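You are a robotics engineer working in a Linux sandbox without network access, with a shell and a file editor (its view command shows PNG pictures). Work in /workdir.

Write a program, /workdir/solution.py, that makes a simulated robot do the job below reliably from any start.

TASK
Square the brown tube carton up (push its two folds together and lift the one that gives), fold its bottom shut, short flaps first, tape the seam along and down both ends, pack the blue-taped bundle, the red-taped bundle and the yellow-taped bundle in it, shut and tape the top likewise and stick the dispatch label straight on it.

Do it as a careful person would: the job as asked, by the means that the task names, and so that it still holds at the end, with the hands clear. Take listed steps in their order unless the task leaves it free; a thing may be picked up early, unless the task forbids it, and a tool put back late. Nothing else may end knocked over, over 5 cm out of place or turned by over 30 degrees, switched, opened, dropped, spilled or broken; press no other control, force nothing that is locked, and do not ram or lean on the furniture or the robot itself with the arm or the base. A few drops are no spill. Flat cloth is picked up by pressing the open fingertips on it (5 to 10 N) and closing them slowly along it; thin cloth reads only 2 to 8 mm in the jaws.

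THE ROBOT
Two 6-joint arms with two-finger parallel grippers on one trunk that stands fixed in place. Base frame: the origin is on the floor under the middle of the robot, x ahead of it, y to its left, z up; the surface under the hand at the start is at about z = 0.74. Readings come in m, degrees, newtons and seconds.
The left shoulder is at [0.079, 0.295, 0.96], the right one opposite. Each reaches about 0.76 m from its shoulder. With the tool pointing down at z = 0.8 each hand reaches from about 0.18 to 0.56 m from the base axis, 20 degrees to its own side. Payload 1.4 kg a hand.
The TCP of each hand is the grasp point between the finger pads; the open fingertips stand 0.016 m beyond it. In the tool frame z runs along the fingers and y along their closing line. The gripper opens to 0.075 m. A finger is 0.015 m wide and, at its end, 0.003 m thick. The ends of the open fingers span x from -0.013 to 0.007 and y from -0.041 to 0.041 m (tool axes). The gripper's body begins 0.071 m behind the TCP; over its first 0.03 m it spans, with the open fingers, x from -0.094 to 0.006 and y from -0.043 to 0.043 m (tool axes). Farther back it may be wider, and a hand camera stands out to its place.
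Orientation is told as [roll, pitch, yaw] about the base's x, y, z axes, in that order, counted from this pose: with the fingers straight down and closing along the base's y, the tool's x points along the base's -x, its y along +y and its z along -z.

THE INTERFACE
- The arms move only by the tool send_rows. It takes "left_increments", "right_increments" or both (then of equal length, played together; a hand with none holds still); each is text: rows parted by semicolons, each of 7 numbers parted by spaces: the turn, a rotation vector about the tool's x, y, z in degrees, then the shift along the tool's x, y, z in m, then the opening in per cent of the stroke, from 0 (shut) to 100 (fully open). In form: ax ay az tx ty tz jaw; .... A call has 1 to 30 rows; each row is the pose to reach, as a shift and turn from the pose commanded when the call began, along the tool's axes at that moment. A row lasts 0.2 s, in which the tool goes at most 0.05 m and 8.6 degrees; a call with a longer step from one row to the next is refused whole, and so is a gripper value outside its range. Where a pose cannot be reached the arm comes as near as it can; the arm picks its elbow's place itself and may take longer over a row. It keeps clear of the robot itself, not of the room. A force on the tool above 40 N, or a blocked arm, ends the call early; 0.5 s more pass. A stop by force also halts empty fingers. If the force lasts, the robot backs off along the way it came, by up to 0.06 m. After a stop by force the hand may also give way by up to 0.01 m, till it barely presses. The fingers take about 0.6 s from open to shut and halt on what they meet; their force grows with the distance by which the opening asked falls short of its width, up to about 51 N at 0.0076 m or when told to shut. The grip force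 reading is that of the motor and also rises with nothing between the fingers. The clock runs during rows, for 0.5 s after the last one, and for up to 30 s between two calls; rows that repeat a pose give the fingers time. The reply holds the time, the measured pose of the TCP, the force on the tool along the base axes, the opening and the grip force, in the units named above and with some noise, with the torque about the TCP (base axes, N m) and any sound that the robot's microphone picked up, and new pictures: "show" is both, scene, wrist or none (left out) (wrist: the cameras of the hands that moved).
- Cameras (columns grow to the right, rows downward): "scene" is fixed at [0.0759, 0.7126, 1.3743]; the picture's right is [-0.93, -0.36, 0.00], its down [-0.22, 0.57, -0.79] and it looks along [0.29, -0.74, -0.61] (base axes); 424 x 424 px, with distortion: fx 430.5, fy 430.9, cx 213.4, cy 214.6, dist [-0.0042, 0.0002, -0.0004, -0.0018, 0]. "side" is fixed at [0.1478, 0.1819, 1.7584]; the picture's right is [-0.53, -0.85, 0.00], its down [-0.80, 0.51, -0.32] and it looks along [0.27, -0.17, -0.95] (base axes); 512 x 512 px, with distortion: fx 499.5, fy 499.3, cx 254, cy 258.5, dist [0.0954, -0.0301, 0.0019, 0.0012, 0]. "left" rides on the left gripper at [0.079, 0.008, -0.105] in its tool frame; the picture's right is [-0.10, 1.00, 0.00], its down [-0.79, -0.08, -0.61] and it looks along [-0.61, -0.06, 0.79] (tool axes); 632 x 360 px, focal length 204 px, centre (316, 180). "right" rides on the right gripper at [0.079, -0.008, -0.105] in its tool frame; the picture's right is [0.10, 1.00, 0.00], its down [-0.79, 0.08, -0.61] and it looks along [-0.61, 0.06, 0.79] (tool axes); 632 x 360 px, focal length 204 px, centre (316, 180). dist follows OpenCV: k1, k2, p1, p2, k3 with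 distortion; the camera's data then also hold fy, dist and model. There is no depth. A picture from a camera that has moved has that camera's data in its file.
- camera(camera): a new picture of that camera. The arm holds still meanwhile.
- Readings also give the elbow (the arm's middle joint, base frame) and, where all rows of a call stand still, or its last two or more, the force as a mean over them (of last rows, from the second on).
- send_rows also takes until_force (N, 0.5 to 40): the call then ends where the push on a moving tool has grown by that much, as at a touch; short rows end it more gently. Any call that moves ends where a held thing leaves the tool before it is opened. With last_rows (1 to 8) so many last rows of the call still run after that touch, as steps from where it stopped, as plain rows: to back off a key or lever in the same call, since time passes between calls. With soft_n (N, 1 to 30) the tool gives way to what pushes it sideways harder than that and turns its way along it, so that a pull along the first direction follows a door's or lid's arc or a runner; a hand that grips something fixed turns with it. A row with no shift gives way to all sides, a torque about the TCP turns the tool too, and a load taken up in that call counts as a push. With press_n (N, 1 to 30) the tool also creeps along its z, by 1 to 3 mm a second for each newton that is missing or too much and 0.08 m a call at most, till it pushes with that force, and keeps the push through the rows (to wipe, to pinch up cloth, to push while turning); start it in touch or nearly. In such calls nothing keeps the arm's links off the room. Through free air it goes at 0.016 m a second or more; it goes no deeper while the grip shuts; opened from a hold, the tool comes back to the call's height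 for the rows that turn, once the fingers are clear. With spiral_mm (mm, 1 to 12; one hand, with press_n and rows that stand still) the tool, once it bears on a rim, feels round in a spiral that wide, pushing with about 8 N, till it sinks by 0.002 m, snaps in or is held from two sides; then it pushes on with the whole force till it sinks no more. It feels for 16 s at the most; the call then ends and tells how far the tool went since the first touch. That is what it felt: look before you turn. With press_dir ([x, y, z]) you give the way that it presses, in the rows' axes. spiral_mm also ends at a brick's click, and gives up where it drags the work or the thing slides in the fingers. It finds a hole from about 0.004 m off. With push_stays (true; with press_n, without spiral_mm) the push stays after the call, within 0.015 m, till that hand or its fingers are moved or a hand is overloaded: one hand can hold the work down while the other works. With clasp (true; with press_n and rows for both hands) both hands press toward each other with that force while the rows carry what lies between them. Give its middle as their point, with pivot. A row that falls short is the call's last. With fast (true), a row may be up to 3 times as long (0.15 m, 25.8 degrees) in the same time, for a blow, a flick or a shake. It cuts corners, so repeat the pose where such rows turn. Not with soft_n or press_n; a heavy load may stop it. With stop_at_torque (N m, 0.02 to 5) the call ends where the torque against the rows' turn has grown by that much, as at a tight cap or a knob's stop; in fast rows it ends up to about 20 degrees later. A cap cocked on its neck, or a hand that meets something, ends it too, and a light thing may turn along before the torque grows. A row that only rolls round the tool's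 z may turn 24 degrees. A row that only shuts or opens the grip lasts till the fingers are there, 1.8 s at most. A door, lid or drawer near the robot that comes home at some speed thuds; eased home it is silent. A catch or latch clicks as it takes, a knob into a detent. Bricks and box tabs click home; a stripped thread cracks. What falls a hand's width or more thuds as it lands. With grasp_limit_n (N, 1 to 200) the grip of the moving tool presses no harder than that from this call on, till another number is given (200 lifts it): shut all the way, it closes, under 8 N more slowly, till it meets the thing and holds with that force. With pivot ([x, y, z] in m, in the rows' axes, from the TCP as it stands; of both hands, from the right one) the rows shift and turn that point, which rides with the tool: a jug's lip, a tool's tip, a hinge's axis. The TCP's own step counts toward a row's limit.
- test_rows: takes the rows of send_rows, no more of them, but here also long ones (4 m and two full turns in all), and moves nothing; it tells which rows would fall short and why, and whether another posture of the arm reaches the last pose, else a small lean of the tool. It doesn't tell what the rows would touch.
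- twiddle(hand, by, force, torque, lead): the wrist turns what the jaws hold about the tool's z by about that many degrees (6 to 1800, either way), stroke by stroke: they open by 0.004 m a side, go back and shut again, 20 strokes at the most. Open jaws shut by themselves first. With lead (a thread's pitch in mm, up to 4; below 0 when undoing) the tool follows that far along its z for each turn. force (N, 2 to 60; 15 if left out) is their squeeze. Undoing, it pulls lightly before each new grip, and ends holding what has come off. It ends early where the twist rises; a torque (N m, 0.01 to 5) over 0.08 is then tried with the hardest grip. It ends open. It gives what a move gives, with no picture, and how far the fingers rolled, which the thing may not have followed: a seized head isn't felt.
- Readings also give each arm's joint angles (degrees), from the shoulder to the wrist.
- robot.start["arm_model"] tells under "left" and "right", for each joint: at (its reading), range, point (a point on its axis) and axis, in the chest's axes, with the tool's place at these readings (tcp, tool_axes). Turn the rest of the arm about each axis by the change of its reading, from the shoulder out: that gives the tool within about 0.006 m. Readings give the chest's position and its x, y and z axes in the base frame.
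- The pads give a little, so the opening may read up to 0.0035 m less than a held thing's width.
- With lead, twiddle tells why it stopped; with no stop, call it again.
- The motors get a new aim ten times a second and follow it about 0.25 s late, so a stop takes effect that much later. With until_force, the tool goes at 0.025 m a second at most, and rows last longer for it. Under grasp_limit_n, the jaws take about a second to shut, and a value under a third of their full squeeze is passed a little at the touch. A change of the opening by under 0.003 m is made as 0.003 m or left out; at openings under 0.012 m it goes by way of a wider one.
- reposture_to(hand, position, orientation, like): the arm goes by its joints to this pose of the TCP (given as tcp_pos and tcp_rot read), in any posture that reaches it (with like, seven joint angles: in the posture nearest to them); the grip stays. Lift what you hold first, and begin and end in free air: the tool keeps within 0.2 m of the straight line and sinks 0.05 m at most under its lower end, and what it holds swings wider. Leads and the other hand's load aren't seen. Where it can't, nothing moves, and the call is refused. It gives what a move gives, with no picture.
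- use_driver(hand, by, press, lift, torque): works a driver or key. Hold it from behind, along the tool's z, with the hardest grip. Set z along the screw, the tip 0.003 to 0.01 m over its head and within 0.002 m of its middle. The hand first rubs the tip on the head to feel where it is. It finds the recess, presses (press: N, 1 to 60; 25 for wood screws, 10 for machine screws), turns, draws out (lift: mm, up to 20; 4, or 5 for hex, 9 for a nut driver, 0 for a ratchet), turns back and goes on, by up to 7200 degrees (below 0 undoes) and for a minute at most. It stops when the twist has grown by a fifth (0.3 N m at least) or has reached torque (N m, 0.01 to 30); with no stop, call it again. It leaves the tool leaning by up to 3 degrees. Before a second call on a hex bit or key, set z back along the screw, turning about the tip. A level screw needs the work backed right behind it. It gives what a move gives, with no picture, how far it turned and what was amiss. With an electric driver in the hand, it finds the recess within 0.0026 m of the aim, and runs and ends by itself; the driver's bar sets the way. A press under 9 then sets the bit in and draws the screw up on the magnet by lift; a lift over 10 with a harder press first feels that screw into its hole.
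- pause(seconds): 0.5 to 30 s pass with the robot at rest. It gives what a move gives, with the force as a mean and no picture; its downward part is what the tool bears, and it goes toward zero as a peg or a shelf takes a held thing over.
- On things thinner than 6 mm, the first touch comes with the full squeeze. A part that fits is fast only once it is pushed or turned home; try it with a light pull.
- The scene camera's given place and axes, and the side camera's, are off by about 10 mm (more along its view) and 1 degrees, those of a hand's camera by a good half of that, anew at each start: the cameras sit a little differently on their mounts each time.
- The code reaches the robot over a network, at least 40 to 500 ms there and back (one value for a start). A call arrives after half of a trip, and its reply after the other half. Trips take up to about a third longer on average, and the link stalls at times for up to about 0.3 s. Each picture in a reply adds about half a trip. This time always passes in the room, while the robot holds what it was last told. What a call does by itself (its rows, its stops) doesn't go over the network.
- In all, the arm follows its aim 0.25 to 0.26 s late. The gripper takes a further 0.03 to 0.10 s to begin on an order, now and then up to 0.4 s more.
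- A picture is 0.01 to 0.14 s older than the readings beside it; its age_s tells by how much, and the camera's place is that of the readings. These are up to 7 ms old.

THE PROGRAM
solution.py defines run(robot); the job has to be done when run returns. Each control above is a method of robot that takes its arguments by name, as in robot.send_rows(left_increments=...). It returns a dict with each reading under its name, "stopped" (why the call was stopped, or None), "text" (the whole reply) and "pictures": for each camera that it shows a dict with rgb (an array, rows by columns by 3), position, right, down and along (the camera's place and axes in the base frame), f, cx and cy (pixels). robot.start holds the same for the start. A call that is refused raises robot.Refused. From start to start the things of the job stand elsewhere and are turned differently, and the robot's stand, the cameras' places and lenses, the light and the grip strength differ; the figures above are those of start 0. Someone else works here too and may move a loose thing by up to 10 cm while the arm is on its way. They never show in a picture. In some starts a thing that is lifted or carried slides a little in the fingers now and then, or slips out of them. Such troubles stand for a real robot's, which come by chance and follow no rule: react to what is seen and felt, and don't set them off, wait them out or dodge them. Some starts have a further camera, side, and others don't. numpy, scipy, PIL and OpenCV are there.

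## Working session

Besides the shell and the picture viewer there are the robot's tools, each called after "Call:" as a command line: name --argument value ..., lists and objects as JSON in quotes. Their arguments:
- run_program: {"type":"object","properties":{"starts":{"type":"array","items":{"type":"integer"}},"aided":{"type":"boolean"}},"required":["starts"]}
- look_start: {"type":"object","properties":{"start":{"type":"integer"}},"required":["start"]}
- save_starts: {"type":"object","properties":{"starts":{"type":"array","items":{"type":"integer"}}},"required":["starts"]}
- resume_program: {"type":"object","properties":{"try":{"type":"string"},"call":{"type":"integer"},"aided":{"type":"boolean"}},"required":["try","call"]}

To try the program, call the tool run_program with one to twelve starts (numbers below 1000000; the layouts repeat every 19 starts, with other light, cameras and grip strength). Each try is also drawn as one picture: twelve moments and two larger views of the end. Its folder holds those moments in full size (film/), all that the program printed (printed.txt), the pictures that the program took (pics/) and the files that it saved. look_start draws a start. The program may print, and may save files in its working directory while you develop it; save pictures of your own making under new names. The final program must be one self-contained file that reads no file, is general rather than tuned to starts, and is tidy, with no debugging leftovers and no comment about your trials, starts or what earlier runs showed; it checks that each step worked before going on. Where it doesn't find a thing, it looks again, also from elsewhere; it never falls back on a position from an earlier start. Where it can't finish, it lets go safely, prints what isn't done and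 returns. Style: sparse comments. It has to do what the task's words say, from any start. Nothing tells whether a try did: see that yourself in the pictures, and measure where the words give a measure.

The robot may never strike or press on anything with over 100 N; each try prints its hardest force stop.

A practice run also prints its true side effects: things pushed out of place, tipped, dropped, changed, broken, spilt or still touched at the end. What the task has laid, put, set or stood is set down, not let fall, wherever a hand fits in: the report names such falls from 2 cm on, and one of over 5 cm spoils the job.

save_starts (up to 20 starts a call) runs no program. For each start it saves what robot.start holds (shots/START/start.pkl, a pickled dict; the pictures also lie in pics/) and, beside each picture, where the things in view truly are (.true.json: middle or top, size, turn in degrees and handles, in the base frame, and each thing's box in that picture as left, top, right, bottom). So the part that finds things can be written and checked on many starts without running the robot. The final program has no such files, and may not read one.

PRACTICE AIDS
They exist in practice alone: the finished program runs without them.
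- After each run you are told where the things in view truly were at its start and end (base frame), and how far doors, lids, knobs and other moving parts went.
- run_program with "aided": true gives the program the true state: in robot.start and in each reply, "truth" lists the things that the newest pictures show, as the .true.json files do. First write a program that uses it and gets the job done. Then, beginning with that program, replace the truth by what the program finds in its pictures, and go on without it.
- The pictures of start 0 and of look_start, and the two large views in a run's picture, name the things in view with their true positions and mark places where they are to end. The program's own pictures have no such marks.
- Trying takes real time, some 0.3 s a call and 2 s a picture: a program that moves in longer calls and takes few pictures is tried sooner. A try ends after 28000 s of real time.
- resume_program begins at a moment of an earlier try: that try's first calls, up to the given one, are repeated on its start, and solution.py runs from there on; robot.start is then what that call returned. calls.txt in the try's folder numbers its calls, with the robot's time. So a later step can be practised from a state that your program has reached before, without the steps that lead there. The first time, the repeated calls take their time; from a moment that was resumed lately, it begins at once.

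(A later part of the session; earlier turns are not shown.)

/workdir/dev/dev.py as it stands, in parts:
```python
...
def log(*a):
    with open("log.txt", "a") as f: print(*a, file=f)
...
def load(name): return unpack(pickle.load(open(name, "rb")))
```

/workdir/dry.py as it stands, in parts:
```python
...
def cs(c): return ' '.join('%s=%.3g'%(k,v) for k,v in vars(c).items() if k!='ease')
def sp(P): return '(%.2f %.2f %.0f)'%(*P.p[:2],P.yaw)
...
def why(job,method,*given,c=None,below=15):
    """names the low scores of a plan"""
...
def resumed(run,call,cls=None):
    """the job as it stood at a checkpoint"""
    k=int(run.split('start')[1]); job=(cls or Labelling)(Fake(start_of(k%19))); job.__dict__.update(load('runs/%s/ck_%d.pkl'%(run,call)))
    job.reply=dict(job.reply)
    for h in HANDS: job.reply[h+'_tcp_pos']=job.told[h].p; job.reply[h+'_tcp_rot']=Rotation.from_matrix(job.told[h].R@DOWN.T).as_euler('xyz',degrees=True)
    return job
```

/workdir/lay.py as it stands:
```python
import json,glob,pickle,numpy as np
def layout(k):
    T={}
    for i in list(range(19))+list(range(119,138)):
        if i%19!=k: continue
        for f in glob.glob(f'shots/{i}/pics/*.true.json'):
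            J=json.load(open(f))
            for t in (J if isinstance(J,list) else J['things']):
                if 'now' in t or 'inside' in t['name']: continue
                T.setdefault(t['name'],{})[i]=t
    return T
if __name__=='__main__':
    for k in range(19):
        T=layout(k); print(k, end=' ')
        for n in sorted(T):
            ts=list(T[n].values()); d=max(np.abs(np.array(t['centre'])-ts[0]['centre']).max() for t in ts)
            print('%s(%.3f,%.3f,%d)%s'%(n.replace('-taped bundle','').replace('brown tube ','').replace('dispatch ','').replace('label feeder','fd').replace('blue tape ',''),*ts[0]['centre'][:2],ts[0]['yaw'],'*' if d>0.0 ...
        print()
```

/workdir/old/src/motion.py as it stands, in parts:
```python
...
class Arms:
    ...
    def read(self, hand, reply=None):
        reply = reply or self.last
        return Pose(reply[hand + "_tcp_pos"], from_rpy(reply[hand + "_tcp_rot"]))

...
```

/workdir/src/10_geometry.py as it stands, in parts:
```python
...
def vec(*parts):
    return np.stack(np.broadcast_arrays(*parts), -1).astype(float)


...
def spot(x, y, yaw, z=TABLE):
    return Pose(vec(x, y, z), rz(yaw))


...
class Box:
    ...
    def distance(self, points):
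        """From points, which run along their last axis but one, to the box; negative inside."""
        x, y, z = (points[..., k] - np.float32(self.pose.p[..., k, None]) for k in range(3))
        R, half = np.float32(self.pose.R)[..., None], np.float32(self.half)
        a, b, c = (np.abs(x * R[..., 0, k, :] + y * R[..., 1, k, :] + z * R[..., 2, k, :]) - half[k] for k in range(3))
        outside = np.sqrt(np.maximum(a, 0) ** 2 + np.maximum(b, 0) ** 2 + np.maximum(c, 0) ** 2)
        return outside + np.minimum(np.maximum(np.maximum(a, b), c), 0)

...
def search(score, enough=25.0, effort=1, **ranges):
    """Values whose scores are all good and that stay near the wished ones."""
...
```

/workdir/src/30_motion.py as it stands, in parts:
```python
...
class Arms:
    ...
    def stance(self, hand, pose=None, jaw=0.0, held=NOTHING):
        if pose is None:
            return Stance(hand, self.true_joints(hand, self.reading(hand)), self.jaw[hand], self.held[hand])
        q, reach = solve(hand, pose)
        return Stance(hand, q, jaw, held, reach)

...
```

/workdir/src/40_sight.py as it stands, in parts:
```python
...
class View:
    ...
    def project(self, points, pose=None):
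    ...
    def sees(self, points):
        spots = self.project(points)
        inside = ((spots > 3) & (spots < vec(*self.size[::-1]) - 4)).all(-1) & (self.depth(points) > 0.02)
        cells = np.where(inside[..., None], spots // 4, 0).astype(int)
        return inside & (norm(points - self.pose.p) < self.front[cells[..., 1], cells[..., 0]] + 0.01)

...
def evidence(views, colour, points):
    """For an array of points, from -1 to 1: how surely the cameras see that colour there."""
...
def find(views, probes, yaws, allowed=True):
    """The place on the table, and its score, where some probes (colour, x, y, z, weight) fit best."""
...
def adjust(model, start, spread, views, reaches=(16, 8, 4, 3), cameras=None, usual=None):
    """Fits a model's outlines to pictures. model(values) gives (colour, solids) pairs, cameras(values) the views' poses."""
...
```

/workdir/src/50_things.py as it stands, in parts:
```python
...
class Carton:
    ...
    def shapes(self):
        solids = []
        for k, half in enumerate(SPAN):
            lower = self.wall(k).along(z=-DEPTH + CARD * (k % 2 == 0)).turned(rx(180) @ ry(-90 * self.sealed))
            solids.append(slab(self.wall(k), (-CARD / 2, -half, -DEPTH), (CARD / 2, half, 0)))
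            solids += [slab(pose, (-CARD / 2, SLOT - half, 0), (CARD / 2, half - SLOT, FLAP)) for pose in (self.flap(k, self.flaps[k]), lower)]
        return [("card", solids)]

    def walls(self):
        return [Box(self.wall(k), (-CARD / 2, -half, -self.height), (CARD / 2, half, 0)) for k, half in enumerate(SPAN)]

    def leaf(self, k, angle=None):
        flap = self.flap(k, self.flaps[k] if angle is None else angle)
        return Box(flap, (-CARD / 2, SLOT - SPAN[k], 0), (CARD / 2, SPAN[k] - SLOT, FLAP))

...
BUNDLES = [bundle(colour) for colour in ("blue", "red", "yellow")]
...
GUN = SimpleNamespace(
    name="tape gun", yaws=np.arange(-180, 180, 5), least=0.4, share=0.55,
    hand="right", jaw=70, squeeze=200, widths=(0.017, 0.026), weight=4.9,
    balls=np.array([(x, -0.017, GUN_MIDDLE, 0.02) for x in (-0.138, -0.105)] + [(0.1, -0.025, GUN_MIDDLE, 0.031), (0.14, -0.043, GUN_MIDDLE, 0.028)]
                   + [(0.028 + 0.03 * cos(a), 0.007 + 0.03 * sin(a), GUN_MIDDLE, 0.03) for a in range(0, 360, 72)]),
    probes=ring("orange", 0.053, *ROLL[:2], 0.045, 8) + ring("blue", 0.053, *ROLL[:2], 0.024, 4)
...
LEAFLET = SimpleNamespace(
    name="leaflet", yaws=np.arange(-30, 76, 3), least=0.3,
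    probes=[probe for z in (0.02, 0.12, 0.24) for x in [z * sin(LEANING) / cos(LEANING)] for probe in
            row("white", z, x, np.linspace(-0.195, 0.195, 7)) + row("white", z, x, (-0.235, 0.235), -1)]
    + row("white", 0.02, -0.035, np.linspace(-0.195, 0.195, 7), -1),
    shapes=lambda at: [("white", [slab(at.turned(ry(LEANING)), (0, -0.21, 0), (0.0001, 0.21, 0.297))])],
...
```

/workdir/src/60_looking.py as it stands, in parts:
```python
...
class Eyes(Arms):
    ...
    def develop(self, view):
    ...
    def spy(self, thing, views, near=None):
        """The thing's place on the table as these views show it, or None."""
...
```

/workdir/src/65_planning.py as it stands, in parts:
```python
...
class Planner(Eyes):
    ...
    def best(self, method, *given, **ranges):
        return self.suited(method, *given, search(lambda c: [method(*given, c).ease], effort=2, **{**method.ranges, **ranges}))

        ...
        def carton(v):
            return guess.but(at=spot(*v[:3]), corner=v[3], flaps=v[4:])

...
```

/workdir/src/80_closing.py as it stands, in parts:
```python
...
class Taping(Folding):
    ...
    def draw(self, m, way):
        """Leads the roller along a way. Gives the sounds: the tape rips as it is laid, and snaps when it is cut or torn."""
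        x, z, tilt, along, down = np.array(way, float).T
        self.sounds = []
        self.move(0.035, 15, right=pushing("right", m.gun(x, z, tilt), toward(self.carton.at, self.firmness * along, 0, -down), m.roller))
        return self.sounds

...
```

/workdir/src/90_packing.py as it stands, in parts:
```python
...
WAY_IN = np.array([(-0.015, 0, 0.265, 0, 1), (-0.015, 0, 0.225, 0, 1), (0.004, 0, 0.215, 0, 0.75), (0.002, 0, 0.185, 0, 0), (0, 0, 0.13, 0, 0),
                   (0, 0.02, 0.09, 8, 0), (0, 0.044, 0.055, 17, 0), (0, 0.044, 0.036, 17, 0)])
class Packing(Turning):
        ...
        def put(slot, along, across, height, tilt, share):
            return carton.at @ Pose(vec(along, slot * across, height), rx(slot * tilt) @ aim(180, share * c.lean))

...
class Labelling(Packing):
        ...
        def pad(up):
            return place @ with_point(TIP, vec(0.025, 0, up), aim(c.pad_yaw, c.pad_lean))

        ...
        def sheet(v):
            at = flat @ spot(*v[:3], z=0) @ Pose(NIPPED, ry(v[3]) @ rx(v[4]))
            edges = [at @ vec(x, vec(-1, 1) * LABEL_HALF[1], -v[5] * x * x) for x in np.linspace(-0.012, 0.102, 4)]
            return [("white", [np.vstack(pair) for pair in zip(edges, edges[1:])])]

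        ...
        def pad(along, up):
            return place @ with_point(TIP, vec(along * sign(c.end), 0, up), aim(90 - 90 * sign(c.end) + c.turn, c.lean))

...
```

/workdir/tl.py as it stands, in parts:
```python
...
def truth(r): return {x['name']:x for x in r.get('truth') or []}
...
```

```bash
cd /workdir && sed -n 90,140p dev/runner.py | cut -c1-200; cat dev/dev.py | cut -c1-200 | head -60
```

```text
    wrap_("draw", lambda *a: last.update(drawing=1), lambda *a: last.update(drawing=0))
    for name in CHECKPOINTS:
        if hasattr(cls, name): wrap_(name, checkpoint)
    def surveyed(name, a, r, t): log("  ".join("%s %s" % (n, sp(p)) for n, p in job.at.items()))
    def keep(name, a, r, t): save("v_survey.pkl", plain(a[0]))
    def spied(name, a, r, t): save("v_survey.pkl", plain(a[1])) if "footing" not in vars(job) and a[0] is LEAFLET or a[0].name not in job.at and r is None else 0
    wrap_("survey", None, surveyed); wrap_("map_table", None, keep); wrap_("spy", None, spied); wrap_("shoot", None, shot); wrap_("fit", None, fitted); wrap_("inspect", fresh, seen); wrap_("locate", f
    wrap_("check", fresh, checked); wrap_("best", None, planned); wrap_("best_spot", None, spotted); wrap_("go"); wrap_("stand_by"); wrap_("move")
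TAPE_ONLY = 1
CHECKPOINTS = "lay_tape survey park open_up slide crack square stand crease trap roll_in haul flatten turn_gun tape shift topple put_in stick take_label lay_label wipe free_hands drag finish".split()
def run(robot):
    robot = Spy(robot, FIRST); job = JOB(robot)
    if STATE: job.__dict__.update(unpack(pickle.loads(zlib.decompress(base64.b64decode(STATE)))))
    instrument(job, robot); t = time.process_time()
    try:
        for stage in STAGES:
            log("%4d == %s" % (robot.n, stage)); save("ck_%d.pkl" % robot.n, state_of(job)); exec(stage if "(" in stage else "job.%s()" % stage)
    except Trouble as e: print("TROUBLE", stage, e)
    except Exception: print(traceback.format_exc()[-900:])
    log("%4d END t=%.0f cpu=%.0f" % (robot.n, robot.t, time.process_time() - t)); save("ck_%d.pkl" % robot.n, state_of(job)); save("truth.pkl", TRUTH)


# ======================= development aids
import pickle, time, sys, zlib, base64
np.set_printoptions(precision=3, suppress=True, linewidth=200)
TRUTH = {}
STD = ("time_s", "left_", "right_", "chest ", "left joints allow", "right joints allow", "stops so far", "taken")
class Spy:
    def __init__(self, robot, n=0):
        self.r = robot; self.start = robot.start; self.Refused = robot.Refused; self.n = n; self.t = 0; self.eat(robot.start)
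    def eat(self, r):
        t = r.get("truth") or []
        if isinstance(t, dict): t = t.get("things", t)
        for x in t: TRUTH[x["name"]] = dict(x, n=self.n)
        self.t = r.get("time_s", self.t)
    def __getattr__(self, name):
        f = getattr(self.r, name)
        def g(**kw):
            self.n += 1
            try: r = f(**kw)
            except self.Refused as e: log("   <%d %s> REFUSED %s" % (self.n, name, e)); raise
            self.eat(r)
            extra = [l for l in r["text"].split("\n") if l and not l.startswith(STD)]
            if extra: log("   <%d %s> %s" % (self.n, name, " | ".join(extra)[:130]))
            return r
        return g
def log(*a):
    with open("log.txt", "a") as f: print(*a, file=f)
def show(P):
    return "(%.4f %.4f %.4f|%.1f)" % (*P.p, P.yaw)
def state_of(job):
    return {k: v for k, v in job.__dict__.items() if k not in ("robot", "reply", "first_views", "views")}
def plain(views):
    return [{k: v for k, v in view.__dict__.items() if k not in ("rgb", "tints", "front")} for view in views]
def pack(o):
    if isinstance(o, (Pose, Box)) or type(o).__name__ in ("Carton", "Lying"): return ("@", type(o).__name__, pack(o.__dict__))
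    if isinstance(o, dict): return {k: pack(v) for k, v in o.items()}
    if isinstance(o, list): return [pack(v) for v in o]
    return o
def unpack(o):
    if isinstance(o, tuple) and len(o) == 3 and isinstance(o[0], str) and o[0] == "@":
        x = object.__new__(globals()[o[1]]); x.__dict__.update(unpack(o[2])); return x
    if isinstance(o, dict): return {k: unpack(v) for k, v in o.items()}
    if isinstance(o, list): return [unpack(v) for v in o]
    return o
def save(name, o): pickle.dump(pack(o), open(name, "wb"))
def load(name): return unpack(pickle.load(open(name, "rb")))
```

```bash
cd /workdir && cat >> dry.py <<'E'
def views_of(job,path):
    out=[]
    for d in load(path):
        v=object.__new__(View); v.__dict__.update(d); out.append(job.develop(v))
    return out
E
cat > t.py <<'E'
from dry import *
job=resumed('105_start11',73); views=views_of(job,'runs/105_start11/v_survey.pkl'); print(len(views),{n:sp(p) for n,p in job.at.items()},job.gain)
print(find(views,GUN.probes,GUN.yaws))
at=spot(0.777,-0.068,50)
for p in GUN.probes: print(p[0],p[4],np.round(evidence(views,p[0],(at@vec(*p[1:4]))[None,None]),2).ravel(),end='; ')
for c in ('left','right','scene','side'):
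    vs=[v for v in views if v.camera==c]; print('\n',c,find(vs,GUN.probes,GUN.yaws))
vs=[v for v in views if v.sees((at@vec(0.03,0,0.05))[None])[0]]
sheet([draw(v,GUN.shapes(at),v.camera) for v in vs[:12]],4,scale=0.6)
E
./py t.py | cut -c1-700
```

```text
42 {'carton': '(0.42 0.17 -44)', 'blue bundle': '(0.34 0.35 45)', 'red bundle': '(0.29 0.39 46)', 'yellow bundle': '(0.21 0.48 49)', 'label': '(0.73 0.18 45)', 'leaflet': '(0.54 0.43 46)'} {'scene': array([0.985, 0.986, 0.98 ]), 'right': array([1.012, 1.019, 1.01 ]), 'left': array([0.982, 0.978, 0.942]), 'side': array([0.927, 0.965, 0.97 ])}
(array([ 0.735, -0.095, 50.   ]), np.float32(0.35573557))
orange 1.0 [-0.3]; orange 1.0 [-0.2]; orange 1.0 [-0.21]; orange 1.0 [-1.]; orange 1.0 [-1.]; orange 1.0 [-0.06]; orange 1.0 [-1.]; orange 1.0 [-0.36]; blue 1.0 [-1.]; blue 1.0 [-1.]; blue 1.0 [0.02]; blue 1.0 [-1.]; blue 1.0 [-0.42]; blue 1.0 [-0.46]; blue 1.0 [-0.38]; blue 1.0 [-0.46]; blue 1.0 [-0.7]; blue 1.0 [-0.98]; blue -1 [-1.]; blue -1 [0.21]; blue -1 [-1.]; blue -1 [-0.89]; 
 left (array([ 0.725, -0.085, 55.   ]), np.float32(0.3726237))

 right (array([ 0.725, -0.09 , 45.   ]), np.float32(0.42580825))

 scene (array([   0.65 ,   -0.255, -130.   ]), np.float32(0.36934957))

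 side (array([ 0.735, -0.09 , 50.   ]), np.float32(0.7942505))
```

View /workdir/v/m.png

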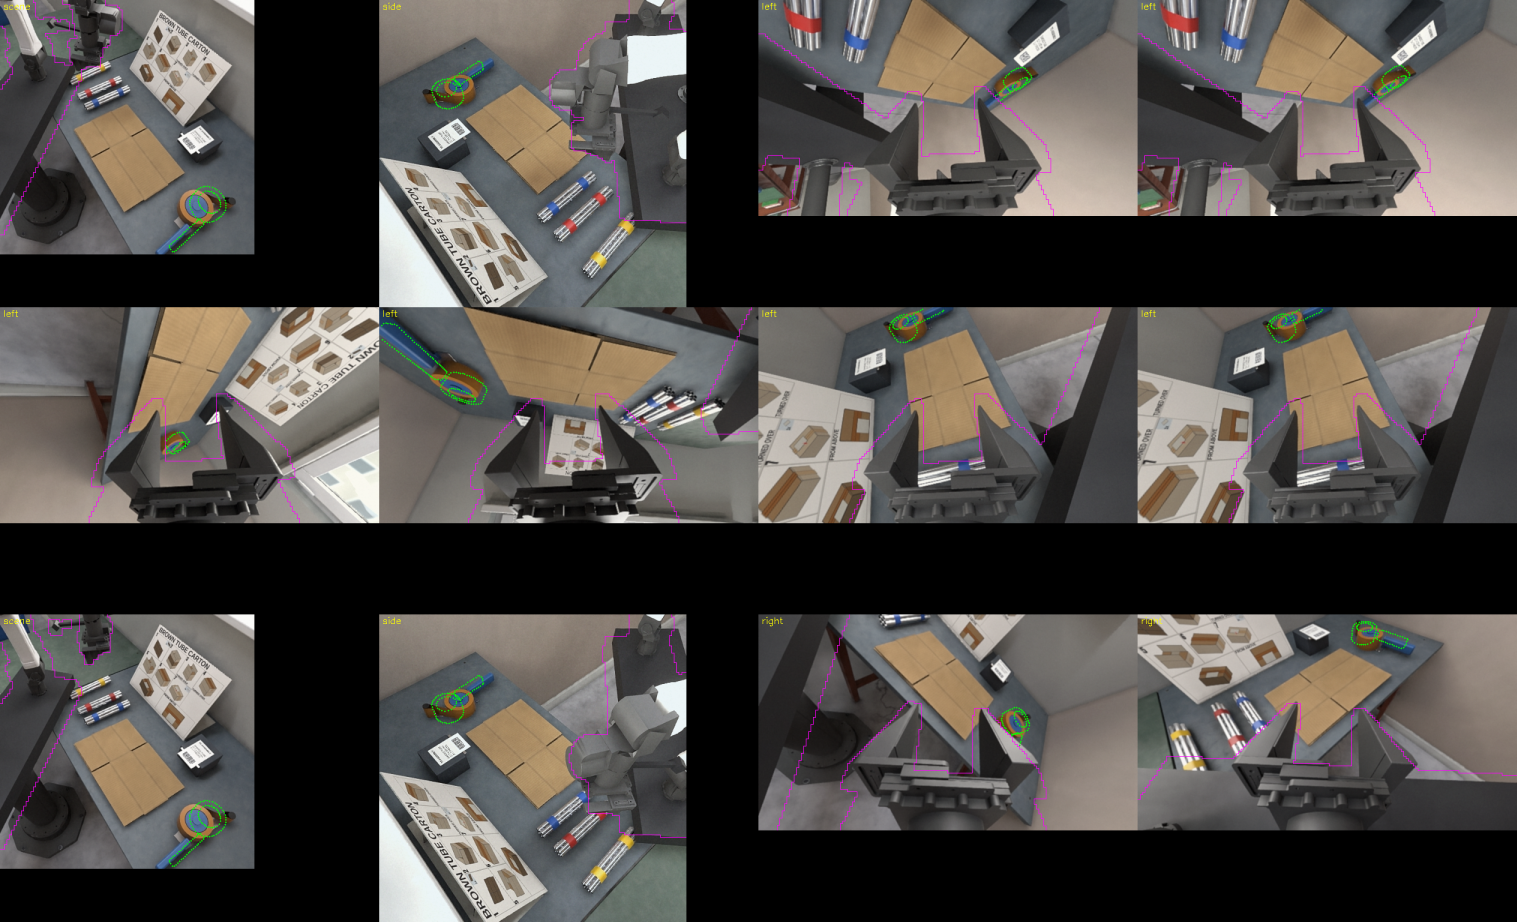

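```bash
cd /workdir && cat > t.py <<'E'
from dry import *
T=load('runs/105_start11/truth.pkl')
for n,t in T.items():
    if 'yaw' in t: print(n,t['centre'],t['yaw'],t['n'])
job=resumed('105_start11',73); views=views_of(job,'runs/105_start11/v_survey.pkl'); print(job.offset,job.fix)
fit=adjust(lambda v: GUN.shapes(spot(*v)), (0.735,-0.095,50), (0.02,0.02,6), views,(8,4,3)); print(fit.values,fit.share,fit.matched)
at=spot(*fit.values)
for p in GUN.probes: print(p[0],p[4],np.round(evidence(views,p[0],(at@vec(*p[1:4]))[None,None]),2).ravel(),end='; ')
vs=[v for v in views if v.sees((at@vec(0.03,0,0.05))[None])[0]]
ims=[]
for v in vs[:24]:
    im=draw(v,GUN.shapes(at),v.camera,False); c=np.int32(v.project(at@vec(0,0,0.04))); im=np.pad(im,((80,80),(80,80),(0,0))); ims.append(im[c[1]:c[1]+160,c[0]:c[0]+160])
sheet(ims,8,scale=1.2)
E
./py t.py | cut -c1-700
```

```text
brown tube carton [0.424, 0.156, 0.742] -45.0 73
blue-taped bundle [0.343, 0.336, 0.758] -46.0 73Traceback (most recent call last):
  File "/workdir/t.py", line 4, in <module>
    if 'yaw' in t: print(n,t['centre'],t['yaw'],t['n'])
                           ~^^^^^^^^^^
KeyError: 'centre'
```

View /workdir/v/m.png

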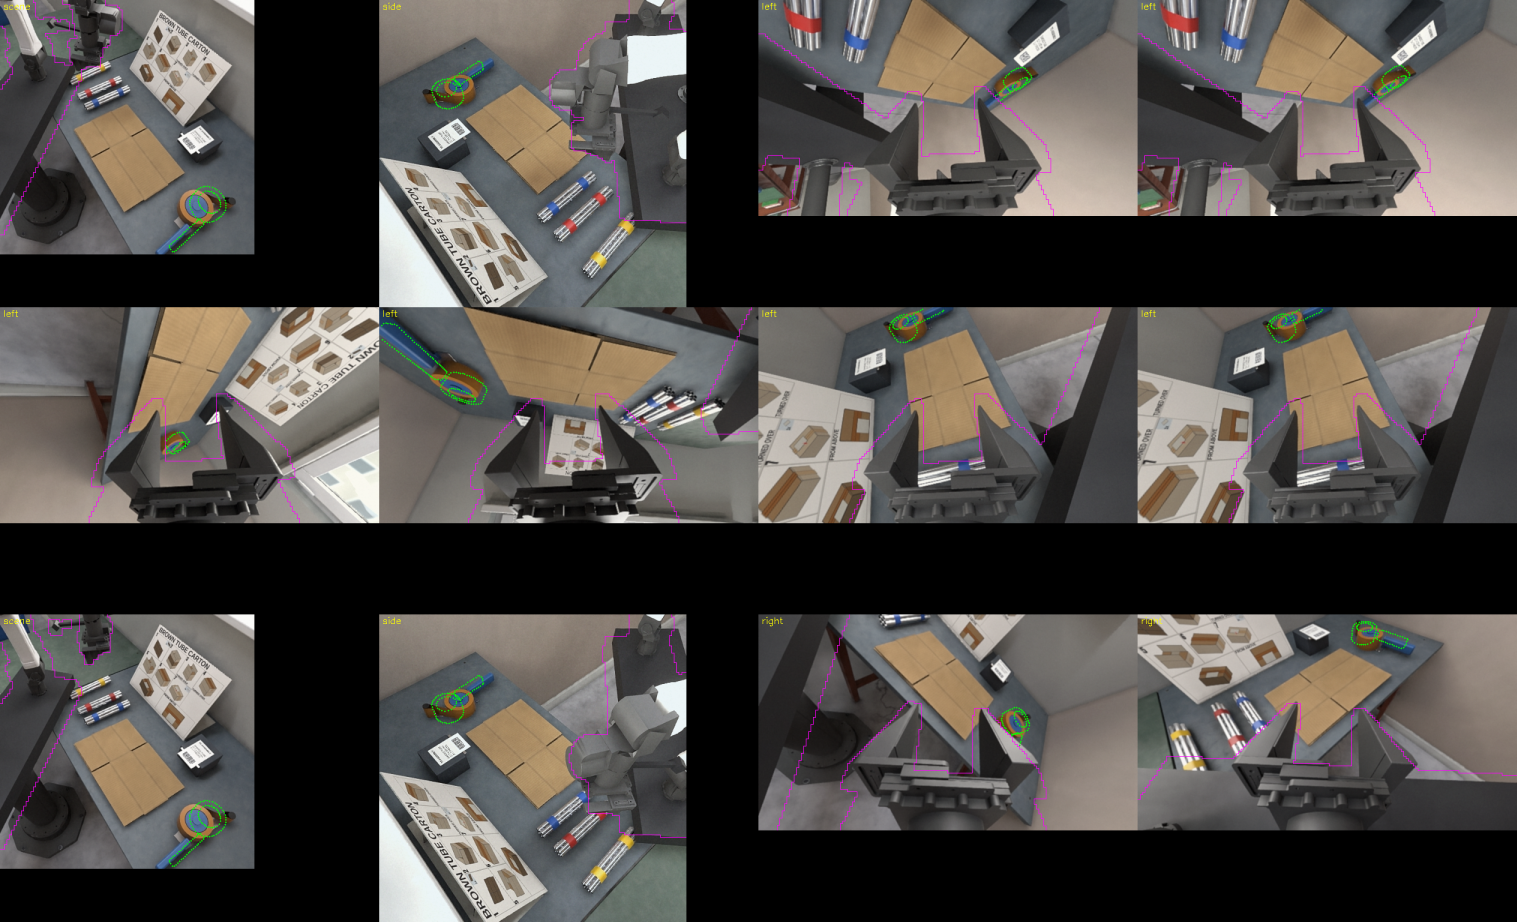

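```bash
cd /workdir && sed -i "s/if 'yaw' in t:/if 'yaw' in t and 'centre' in t:/" t.py && ./py t.py | cut -c1-700
```

```text
brown tube carton [0.424, 0.156, 0.742] -45.0 73
blue-taped bundle [0.343, 0.336, 0.758] -46.0 73
red-taped bundle [0.293, 0.385, 0.758] -45.0 73
yellow-taped bundle [0.22, 0.469, 0.758] 139.0 73
dispatch label [0.732, 0.166, 0.815] -45.0 73
leaflet [0.611, 0.483, 0.873] -45.0 65
label feeder [0.75, 0.185, 0.777] -45.0 43
blue tape gun [0.736, -0.109, 0.769] 50.0 37
{'left': array([ 1.237, -0.647,  0.396,  2.063,  1.098,  2.635]), 'right': array([ 2.217, -0.123, -0.473, -1.949, -1.601, -0.968])} {'scene': array([ 0.014,  0.001,  0.02 , -0.48 ,  0.54 , -1.944]), 'right': array([-0.003,  0.006, -0.004,  0.046,  0.248,  0.341]), 'left': array([ 0.001, -0.008, -0.003,  0.068,  0.297,  0.26 ]), 'side': array([ 0.005,  0.003,  0.001, -0.381, -0.471, -0.028])}
[ 0.737 -0.092 50.787] 0.7751552795031056 2496
orange 1.0 [0.]; orange 1.0 [0.04]; orange 1.0 [-0.27]; orange 1.0 [0.01]; orange 1.0 [0.65]; orange 1.0 [0.62]; orange 1.0 [0.34]; orange 1.0 [0.18]; blue 1.0 [0.23]; blue 1.0 [0.53]; blue 1.0 [0.61]; blue 1.0 [0.24]; blue 1.0 [0.94]; blue 1.0 [0.91]; blue 1.0 [0.91]; blue 1.0 [0.91]; blue 1.0 [0.88]; blue 1.0 [0.88]; blue -1 [-0.99]; blue -1 [-0.48]; blue -1 [-1.]; blue -1 [-0.12]; 
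```

```bash
cd /workdir && cat > t.py <<'E'
from dry import *
import glob
seen={}
for f in sorted(glob.glob('runs/*/log.txt')):
    k=int(f.split('start')[1].split('/')[0])%19
    for l in open(f):
        m=re.search(r'check tape gun \S+ \S+ \S+ \S+ true\((.*?)\)',l)
        if m: seen.setdefault(k,m.group(1)); break
print(seen)
for r in ('088_start3','092_start3','093_start3'):
    T=load('runs/%s/truth.pkl'%r); print([(n,t['centre'],t['yaw']) for n,t in T.items() if 'gun' in n or 'dispatch' in n or n=='brown tube carton'])
E
./py t.py | cut -c1-900; cat t3.py | head -50 | cut -c1-220
```

```text
{5: '0.493 -0.498 0.769 5.0', 17: '0.393 -0.498 0.769 5.0', 7: '0.493 -0.498 0.769 5.0', 10: '0.343 -0.498 0.769 5.0', 2: '0.393 -0.598 0.769 5.0', 4: '0.443 -0.398 0.769 5.0', 9: '0.343 -0.598 0.769 5.0'}
from dry import *
from multiprocessing import Pool
def one(k):
    t=time.time(); job=world(k,Labelling); out=[]; parked(job,out); c=job.carton; out=[]; home=job.at[GUN.name]
    def show(name,at,e,uses):
        out.append('%s %s %.0f'%(name,sp(at),e))
        if e<LOWEST: out.extend('{'+w+'}' for w in [why(job,*x) for x in uses] if float(w.split()[1])<LOWEST)
    squ=lambda at:[(job.cracking,c.but(at=at)),(job.squaring,c.but(at=at)),(job.grasping,c.but(at=at,corner=88),'right')]
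    if min(job.best(job.cracking,c).ease,job.best(job.squaring,c).ease)<12:
        goal,e=job.best_spot(lambda at:squ(at)+[(job.sliding,c,at)],x=(0.25,c.at.p[0],0.6),y=(-0.25,c.at.p[1],0.35),yaw=(c.at.yaw-50,c.at.yaw,c.at.yaw+50)); show('sq',goal,e,squ(goal)+[(job.sliding,c,goal)]); c=c.but(at=
    c=c.but(corner=88)
    for sealed in (False,True):
        job.place(c); more=[job.packing]*sealed
        at,e=job.folding_spot(c,'right',*more); u=Carton(at,sealed=sealed); show('fold',at,e,job.folding_uses(u)+[(job.standing,c,'right',at)]+[(m,u) for m in more])
        job.place(u); at,e=job.taping_spot(u); v=u.but(at=at,flaps=FOLDED); show('tape',at,e,[(job.taping,v),(job.dragging,u.but(flaps=TRAPPED),at)])
        job.place(v); g=job.at[GUN.name]
        if job.best(job.wielding,g).ease<8:
            goal,e=job.best_spot(lambda goal:[(job.turning,g,goal),(job.wielding,goal)],x=(0.22,g.p[0],0.7),y=(-0.65,g.p[1],0),yaw=(20,65,150)); show('gun',goal,e,[(job.turning,g,goal),(job.wielding,goal)]); job.note(GUN
        v=v.but(flaps=SHUT); job.place(v)
        if not sealed:
            ly=lambda at:Lying(at.turned(rz(180)).along(y=0.2),90,OPEN,True); uses=lambda at:[(job.toppling,v.but(at=at)),(job.grasping,ly(at),'right'),(job.shifting,v,at)]
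            at,e=job.best_spot(uses,x=(0.3,0.43,0.6),y=(-0.32,-0.13,0.1),yaw=(140,178,215)); show('topple',at,e,uses(at)); c=ly(at)
    hand=max(HANDS,key=lambda h:job.best(job.labelling,v,h).ease); show('label '+hand,v.at,job.best(job.labelling,v,hand).ease,[(job.labelling,v,hand)])
    show('back',home,job.best(job.turning,job.at[GUN.name],home).ease,[(job.turning,job.at[GUN.name],home)])
    return '%d '%k+' '.join(out)+' %.0fs'%(time.time()-t)
LOWEST=0
if __name__=='__main__':
    for s in Pool(2).imap(one,[int(a) for a in sys.argv[1:]] or range(19)): print(s,flush=True)Traceback (most recent call last):
  File "/workdir/t.py", line 11, in <module>
    T=load('runs/%s/truth.pkl'%r); print([(n,t['centre'],t['yaw']) for n,t in T.items() if 'gun' in n or 'dispatch' in n or n=='brown tube carton'])
  File "/workdir/dev/dev.py", line 47, in load
    def load(name): return unpack(pickle.load(open(name, "rb")))
                                              ~~~~^^^^^^^^^^^^
FileNotFoundError: [Errno 2] No such file or directory: 'runs/088_start3/truth.pkl'
```

```bash
cd /workdir && ./lg 105_start10 "^ *[0-9]* *[LR]\[\|SLID" | grep -n "PARK\|PUT_IN\|TROUBLE\|plan taking\|plan packing\|STAND" | cut -c1-150 | head -40; echo; ./lg 105_start2 "^ *[0-9]* *[LR]\[" | grep -A28 "PUT_IN red" | cut -c1-200 | head -34
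```

```text
3:  30  TROUBLE in go: no way for the right hand
6:  48 PARK yellow bundle  t=130
7:  48   plan taking 92 [facing=0.195 lean=-0.025] 0.1s
8:  48   plan taking 92 [facing=0.195 lean=-0.0251] 0.0s
12:  69 PARK blue bundle  t=160
13:  69   plan taking -93 [facing=0.109 lean=55] 0.1s
14:  69 PARK red bundle  t=160
15:  69   plan taking 87 [facing=0.314 lean=0.136] 0.1s
16:  69   plan taking 87 [facing=0.314 lean=0.135] 0.0s
46: 157 STAND right (0.367 0.002 83.5)  t=320
86: 287  TROUBLE in move: a move was cut short (stopped in row 13 (left hand): the arm
101: 317  TROUBLE in move: a move was cut short (out of reach)
110: 327  TROUBLE in move: a move was cut short (out of reach)
129: 363 STAND right (0.324 0.071 81.0)  t=762
134: 378 PUT_IN blue bundle 1  t=806
135: 378   plan taking -320 [facing=-0.121 lean=0] 0.0s
136: 378 PARK blue bundle  t=806
137: 378   plan taking -93 [facing=0.109 lean=55] 0.0s
138: 378   plan taking -320 [facing=-0.121 lean=0] 0.0s
139: 378  TROUBLE in stand_by: there is no room for the arms
142: 387 PUT_IN blue bundle 1  t=816
143: 387   plan taking -320 [facing=-0.121 lean=0] 0.0s
144: 387 PARK blue bundle  t=816
145: 387   plan taking -93 [facing=0.109 lean=55] 0.0s
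146: 387   plan taking -320 [facing=-0.121 lean=0] 0.0s
147: 387  TROUBLE in stand_by: there is no room for the arms
150: 395 PUT_IN blue bundle 1  t=822
151: 395   plan taking -320 [facing=-0.121 lean=0] 0.0s
152: 395 PARK blue bundle  t=822
153: 395   plan taking -93 [facing=0.109 lean=55] 0.0s
154: 395   plan taking -320 [facing=-0.121 lean=0] 0.0s
155: 395  TROUBLE in stand_by: there is no room for the arms
158: 403 PUT_IN blue bundle 1  t=829
159: 403   plan taking -320 [facing=-0.121 lean=0] 0.0s
160: 403 PARK blue bundle  t=829
161: 403   plan taking -93 [facing=0.109 lean=55] 0.0s
162: 403   plan taking -320 [facing=-0.121 lean=0] 0.0s
163: 403  TROUBLE in stand_by: there is no room for the arms
166: 411 PUT_IN blue bundle 1  t=836
167: 411   plan taking -320 [facing=-0.121 lean=0] 0.0s

 706 PUT_IN red bundle -1  t=1311
 706   plan taking 27 [facing=0 lean=0] 0.0s
 706   plan taking 27 [facing=0 lean=0] 0.0s
 712   check red bundle True (0.348 0.619 114.1) true(0.362 0.610 0.758 24.0)
 719   grip red bundle [ 1.4 -0.6  1.   0.1 -0.6 -0. ] share 0.78 n 86 est [0.349 0.619 0.783] true(0.364 0.611 0.785 24.0) tilt 0
 719   plan packing 20 [lean=23] 0.0s
   <721 send_rows> stopped in row 23 (left hand): the held thing left the tool; the commanded pose is now the measured one
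 721   SLID red bundle [ 12. -10.   9.] w38.4 -> [132. -30. 248.] w0.0
 721  TROUBLE in move: a move was cut short (stopped in row 23 (left hand): the hel
 721 FREE_HANDS   t=1343
 733   locate None C(0.406 0.014 84.5) c91 f[5 3 2 6] share [0.92, 0.92, 0.87, 0.8, 0.68, 0.6, 0.62] n 410 true(0.316 0.016 0.792 84.0)
 733 PUT_IN red bundle -1  t=1352
 733   plan taking -13 [facing=0 lean=0] 0.0s
 733 PARK red bundle  t=1352
 733   plan taking -9 [facing=-0.335 lean=12.9] 0.0s
 733   plan taking -9 [facing=-0.335 lean=12.9] 0.0s
 733  TROUBLE in stand_by: there is no room for the arms
 733 FREE_HANDS   t=1352
 741   locate None C(0.405 0.015 84.8) c91 f[5 3 2 5] share [0.94, 0.94, 0.89, 0.82, 0.66, 0.59, 0.61] n 410 true(0.316 0.016 0.792 84.0)
 741 PUT_IN red bundle -1  t=1359
 741   plan taking -13 [facing=0 lean=0] 0.0s
 741 PARK red bundle  t=1359
 741   plan taking -9 [facing=-0.437 lean=13] 0.0s
 741   plan taking -9 [facing=-0.437 lean=13] 0.0s
 741  TROUBLE in stand_by: there is no room for the arms
 741 FREE_HANDS   t=1359
 749   locate None C(0.405 0.015 84.7) c91 f[5 3 2 5] share [0.93, 0.93, 0.88, 0.81, 0.7, 0.62, 0.63] n 422 true(0.316 0.016 0.792 84.0)
 749 PUT_IN red bundle -1  t=1365
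 749   plan taking -14 [facing=0 lean=0] 0.0s
 749 PARK red bundle  t=1365
 749   plan taking -9 [facing=-1 lean=13] 0.0s
 749   plan taking -9 [facing=-1 lean=13] 0.0s
 749  TROUBLE in stand_by: there is no room for the arms
 749 FREE_HANDS   t=1365
```

```bash
cd /workdir && head -8 runs/105_start10/log.txt | cut -c1-330; cat > t.py <<'E'
from dry import *
job=resumed('105_start10',48); views=views_of(job,'runs/105_start10/v_survey.pkl')
T=load('runs/105_start10/truth.pkl'); print([(n,t['centre'],t['yaw']) for n,t in T.items() if 'blue-' in n])
b=BUNDLES[0]; print(len(views),find(views,b.probes,b.yaws), job.spy(b,views))
for n in (25,28,31,len(views)): print(n,find(views[:n],b.probes,b.yaws))
at=job.at[b.name]; print(why(job,job.taking,at,b))
vs=[v for v in views if v.sees((at@vec(0.0,0,0.02))[None])[0]]
sheet([draw(v,b.shapes(at)+LEAFLET.shapes(job.at['leaflet']),v.camera) for v in vs[:8]],4,scale=0.6)
E
./py t.py | cut -c1-500
```

```text
   0 == survey
   0 SURVEY   t=0
  30  TROUBLE in go: no way for the right hand
carton (0.308 -0.120 -99.2)  tape gun (0.331 -0.499 3.9)  blue bundle (0.180 -0.475 -75.6)  red bundle (0.367 0.163 0.2)  yellow bundle (0.313 0.315 67.3)  label (0.501 -0.321 -9.0)  leaflet (0.502 -0.016 -1.9)
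  48 == clear_table
  48 PARK yellow bundle  t=130
  48   plan taking 92 [facing=0.195 lean=-0.025] 0.1s
  48   plan taking 92 [facing=0.195 lean=-0.0251] 0.0s
[('blue-taped bundle', [0.38, 0.328, 0.758], -91.0)]
24 (array([  0.335,  -0.525, -20.   ]), np.float32(0.5909721)) [0.346 0.102 2.061]
25 (array([  0.335,  -0.525, -20.   ]), np.float32(0.5909721))
28 (array([  0.335,  -0.525, -20.   ]), np.float32(0.5909721))
31 (array([  0.335,  -0.525, -20.   ]), np.float32(0.5909721))
24 (array([  0.335,  -0.525, -20.   ]), np.float32(0.5909721))
taking -93 1:Lreach@0=-99 1:L.10-trunk0@1=-38 1:L.24-trunk3@1=-22 1:L.20-table@1=-4
```

View /workdir/v/m.png

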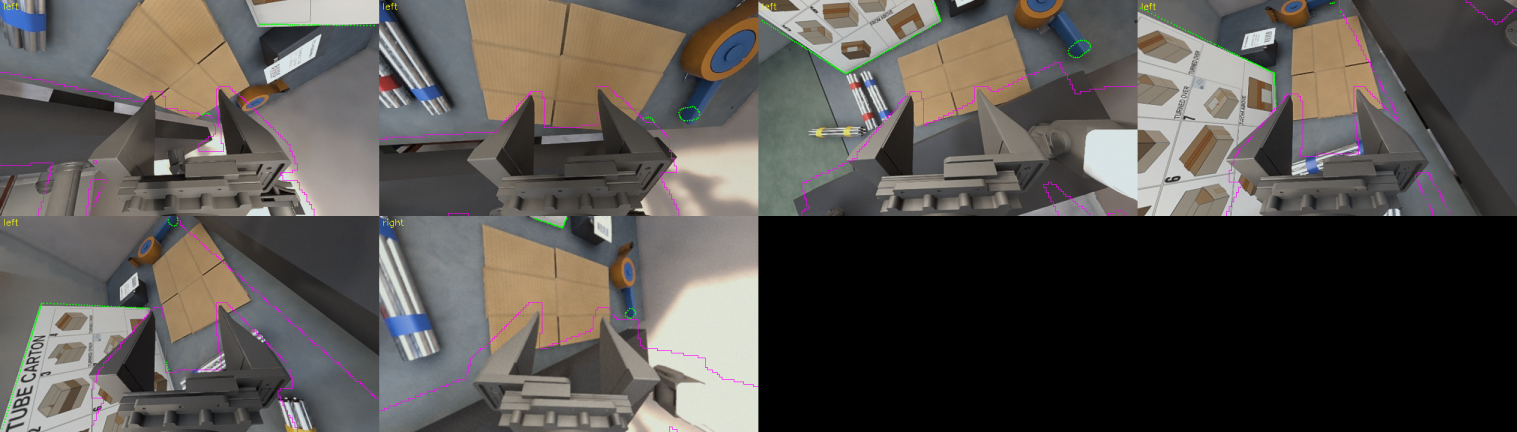

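```bash
cd /workdir && cat > t.py <<'E'
from dry import *
import glob
print(open('runs/105_start2/log.txt').read().split('PUT_IN blue')[1][:2600])
job=resumed('105_start2',706); m=job.best(job.packing,job.carton); print(sp(job.carton.at),m.ease,cs(m.c))
for slot in (1,-1,0):
  s=job.stance('left',m.put(slot,*WAY_IN.T),50)
  for k in range(4):
    d=(job.carton.leaf(k).distance(s.centres)-s.radii); d2=(job.carton.walls()[k].distance(s.centres)-s.radii); d=np.minimum(d,d2); print(slot,k,np.round(1000*d.min(-1)).astype(int),d.argmin(-1))
E
./py t.py | cut -c1-200
```

```text
 bundle 1  t=1266
 679   plan taking 26 [facing=-0.121 lean=0] 0.0s
 679   plan taking 26 [facing=-0.121 lean=0] 0.0s
 681     L[273 403 986.0] f[ 0.  -0.1  0.2] w59.8 
 685   check blue bundle True (0.290 0.555 113.9) true(0.302 0.546 0.758 -156.0)
 686     L[289 556 760.2] f[-0.1  0.4 -1.3] w59.8 bea(45 380 744 180) def(220 950 891 -100)
 687     L[289 555 750.4] f[ 0.1  0.7 -1.9] w59.8 
 688     L[290 554 749.0] f[-0.1  0.   0. ] w38.4 
 689     L[290 557 777.6] f[ 0.  -0.4  0.3] w38.4 b(301 548 785 -156)
 692   grip blue bundle [ 0.2  0.1 -2.9  0.  -1.5 -0.1] share 0.72 n 70 est [0.29  0.557 0.787] true(0.301 0.548 0.785 -156.0) tilt 1
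 692   plan packing 20 [lean=23] 0.1s
 694   SLID blue bundle [-15.   7.   8.] w38.4 -> [-11.  -7.   9.] w38.4
 697   inspect True C(0.409 0.026 83.3) c90 f[3 3 2 5] share [0.94] n 375 true(0.317 0.029 0.792 83.0)
 700   grip blue bundle [-0.3  0.3 -1.6  0.  -0.5 -0.1] share 0.75 n 88 est [0.406 0.007 1.003] true(0.398 -0.002 1.003 173.0) tilt 22
   <701 send_rows> the left forearm leant on something, up to 4 N
 701     L[365 26 788.8] f[-0.9  0.9 -3.7] w38.4 b(364 19 799 173)
   <702 send_rows> the left forearm leant on something, up to 6 N
 702     L[374 18 781.7] f[-1.8  1.8 -6.4] w38.4 b(373 12 792 173) car(318 27 799 83)
   <703 send_rows> the left forearm leant on something, up to 8 N
 703     L[382 12 774.6] f[-2.7  2.6 -5.8] w38.4 b(383 6 786 173) car(314 19 806 86)
   <704 send_rows> the left forearm leant on something, up to 8 N
 704   SLID blue bundle [-11.  -7.   9.] w38.4 -> [-8.  4. 26.] w46.4
 704     L[382 13 774.9] f[-2.7  2.5 -5.7] w46.4 b(383 6 765 172) car(315 21 792 85) bt-6
   <705 send_rows> the left forearm leant on something, up to 7 N
 705     L[408 21 969.8] f[-0.2 -0.1  1.2] w46.4 bt-1
 706   shows_inside True 
 706 PUT_IN red bundle -1  t=1311
 706   plan taking 27 [facing=0 lean=0] 0.0s
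 706   plan taking 27 [facing=0 lean=0] 0.0s
 707     L[408 21 970.3] f[-0.1 -0.1  0.9] w60.2 
 712   check red bundle True (0.348 0.619 114.1) true(0.362 0.610 0.758 24.0)
 713     L[348 620 761.1] f[ 0.1 -0.2 -0.6] w60.2 
 714     L[348 620 749.9] f[ 0.1 -0.2 -0.4] w60.2 
 715     L[347 620 749.4] f[ 0.3 -0.2 -0.9] w38.4 
 716     L[349 620 777.9] f[ 0.   0.  -0.7] w38.4 r(364 611 785 24)
 719   grip red bundle [ 1.4 -0.6  1.   0.1 -0.6 -0. ] share 0.78 n 86 est [0.349 0.619 0.783] true(0.364 0.611 0.785 24.0) tilt 0
 719   plan packing 20 [lean=23] 0.0s
   <721 send_rows> stopped in row 23 (left hand): the held thing left the tool; the commanded pose is now the measured one
 721   SLID red bundle [ 12. -
(0.41 0.03 83) 20.181236538230454 lean=23
1 0 [134  94  96 100  49  16  11  12] [20 20 20 20 20 20 20 20]
1 1 [85 58 54 45 32 18  8  8] [ 6  6  6  8 11 16  8  8]
1 2 [116  96 112  61  26  23   4  -1] [ 6  6  6 11 11 12 23 23]
1 3 [ 83  56  51  42  29  30 -14 -21] [ 0  0  0  2  5 23 23 23]
-1 0 [134  94  96 100  49  16  11  12] [20 20 20 20 20 20 20 20]
-1 1 [85 58 54 45 32 34 40 35] [ 6  6  6  8 11 16 21 21]
-1 2 [116  96 112  61  26  23  24  11] [ 6  6  6 11 11 13 13 23]
-1 3 [83 56 51 42 29 15  8  2] [ 0  0  0  2  5 13  2 23]
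0 0 [134  94  96 100  49  17  10  11] [20 20 20 20 20 20 20 20]
0 1 [85 58 54 45 32 26 28 29] [ 6  6  6  8 11 16 16 16]
0 2 [116  96 112  61  26  23  18   5] [ 6  6  6 11 11 12 23 23]
0 3 [83 56 51 42 29 23  7 -9] [ 0  0  0  2  5 13 23 23]
```

```bash
cd /workdir && for r in 105_start0 105_start17 105_start9; do echo $r; grep -B3 -A1 "has slid\|cannot be taken\|held thing left" runs/$r/log.txt | cut -c1-190 | head -24; done; grep -B22 "cannot be taken" runs/105_start2/log.txt | cut -c1-150 | head -24
```

```text
105_start0
  97     L[351 124 751.5] f[ 0.1  0.2 -1.3] w60.3 
  98     L[351 126 750.0] f[ 0.  -0.  -0.4] w38.3 
  99     L[351 124 777.8] f[0.2 0.  0.6] w38.3 b(342 129 785 -95)
 102  TROUBLE in check_grip: the blue bundle has slid in the fingers
 102 FREE_HANDS   t=164
105_start17
  97     L[379 97 749.6] f[ 0.1 -0.1 -1. ] w60.2 
  98     L[380 97 749.1] f[-0.1  0.  -0.3] w38.4 
  99     L[381 95 777.4] f[-0.   0.5  1.3] w38.4 b(378 96 785 -96)
 102  TROUBLE in check_grip: the blue bundle has slid in the fingers
 102 FREE_HANDS   t=156
--
 320     L[359 6 938.0] f[ 10.8  -8.  -33.1] w30.5 car(410 -135 871 -18) bb54 bt4
 321     R[560 -69 1073.6] f[-0.5  0.  -0.4] w21.8 gun(576 -96 1022 -23)
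 323     R[488 -53 1138.8] f[-17.   -3.6  -4.4] w22.1 gun(514 -89 1100 -23) car(404 -132 872 -18) fb27 lw89
   <324 send_rows> stopped in row 9 (left hand): the held thing left the tool; the commanded pose is now the measured one
 324   SLID tape gun [ 62. -16.  -0.] w21.8 -> [ 54. -11.   9.] w21.8
--
 401     L[374 9 937.5] f[  8.4  -8.7 -31.1] w29.5 car(406 -139 871 -26) bb54 bt7
 402     R[561 -95 1077.5] f[-0.9  0.1 -0.9] w21.8 gun(574 -125 1026 -33)
 404     R[494 -71 1138.6] f[-18.6  -1.4  -3.9] w22.1 gun(515 -110 1099 -31) car(400 -136 872 -26) lw89
   <405 send_rows> stopped in row 10 (left hand): the held thing left the tool; the commanded pose is now the measured one
 405   SLID tape gun [ 62. -17.  -1.] w21.8 -> [ 57. -11.   9.] w21.8
--
 568     L[378 -16 939.6] f[  7.4  -9.4 -30.6] w28.3 car(390 -171 871 -33) bb49 bt3
 569     R[554 -142 1074.8] f[-0.5  0.4 -0.9] w21.8 gun(561 -174 1025 -43)
 571     R[489 -105 1138.3] f[-19.4   1.   -2.8] w22.3 gun(506 -147 1099 -38) car(385 -167 872 -33) lb86
   <572 send_rows> stopped in row 10 (left hand): the held thing left the tool; the commanded pose is now the measured one
 572   SLID tape gun [ 62. -17.   2.] w21.8 -> [ 54. -11.  13.] w21.8
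--
105_start9
 301     L[318 -154 949.9] f[-0.1 -1.  -4.9] w75.0 car(332 -284 871 -42) bb52 lb88
 302     L[319 -148 936.6] f[-0.1 -2.3 -8.7] w56.0 car(327 -297 871 -39) bb49 bt-1 ft2
 303     L[319 -147 934.2] f[  0.7  -3.5 -12.9] w43.5 car(325 -302 871 -39)
   <304 send_rows> stopped in row 3 (left hand): the held thing left the tool; the commanded pose is now the measured one
 304     L[330 -144 929.6] f[0. 0. 0.] w35.0 gun(510 -333 1051 -45) car(317 -310 871 -38) bb29 lb85
  79     L[379 37 750.5] f[0.1 0.1 0.5] w60.2 
  80     L[379 37 750.5] f[0.1 0.  0.4] w38.1 
  81     L[381 34 777.5] f[-0.1  0.4  0.8] w38.1 r(380 27 784 -83)
  84   grip red bundle [-0.5 -0.6  0.1  0.1 -2.3 -0.2] share 0.78 n 80 est [0.382 0.035 0.784] true(0.380 0.027 0.784 -83.0) tilt 1
  87     L[349 617 759.4] f[-0.1 -0.1 -1.6] w38.1 r(363 610 765 24)
  88     L[347 618 751.4] f[ 0.5 -0.1 -1.4] w38.4 r(362 610 758 24)
  89   SLID red bundle [-0. -7. 10.] w38.1 -> [ 13. -10.  10.] w60.2
  89     L[347 619 751.8] f[ 0.7 -0.2 -1.8] w60.2 
  90     L[349 617 809.6] f[-0.3  0.1  1.9] w60.2 
  93   check red bundle True (0.349 0.618 114.1) true(0.362 0.610 0.758 24.0)
  93 PARK blue bundle  t=149
  93   plan taking 8 [facing=0.717 lean=49.1] 0.0s
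  93   plan taking 8 [facing=0.717 lean=49.1] 0.0s
 102   check blue bundle False (0.563 -0.108 -83.5) true(0.552 -0.115 0.758 7.0)
 102   plan taking 7 [facing=0.717 lean=50.6] 0.0s
 111   check blue bundle False (0.563 -0.108 -83.6) true(0.552 -0.115 0.758 7.0)
 111   plan taking 7 [facing=0.717 lean=50.7] 0.0s
 120   check blue bundle False (0.563 -0.108 -83.7) true(0.552 -0.115 0.758 7.0)
 120   plan taking 7 [facing=0.717 lean=50.8] 0.0s
 129   check blue bundle False (0.564 -0.108 -83.6) true(0.552 -0.115 0.758 7.0)
 129   plan taking 7 [facing=0.717 lean=50.8] 0.0s
 138   check blue bundle False (0.563 -0.108 -83.3) true(0.552 -0.115 0.758 7.0)
 138  TROUBLE in park: the blue bundle cannot be taken hold of
```

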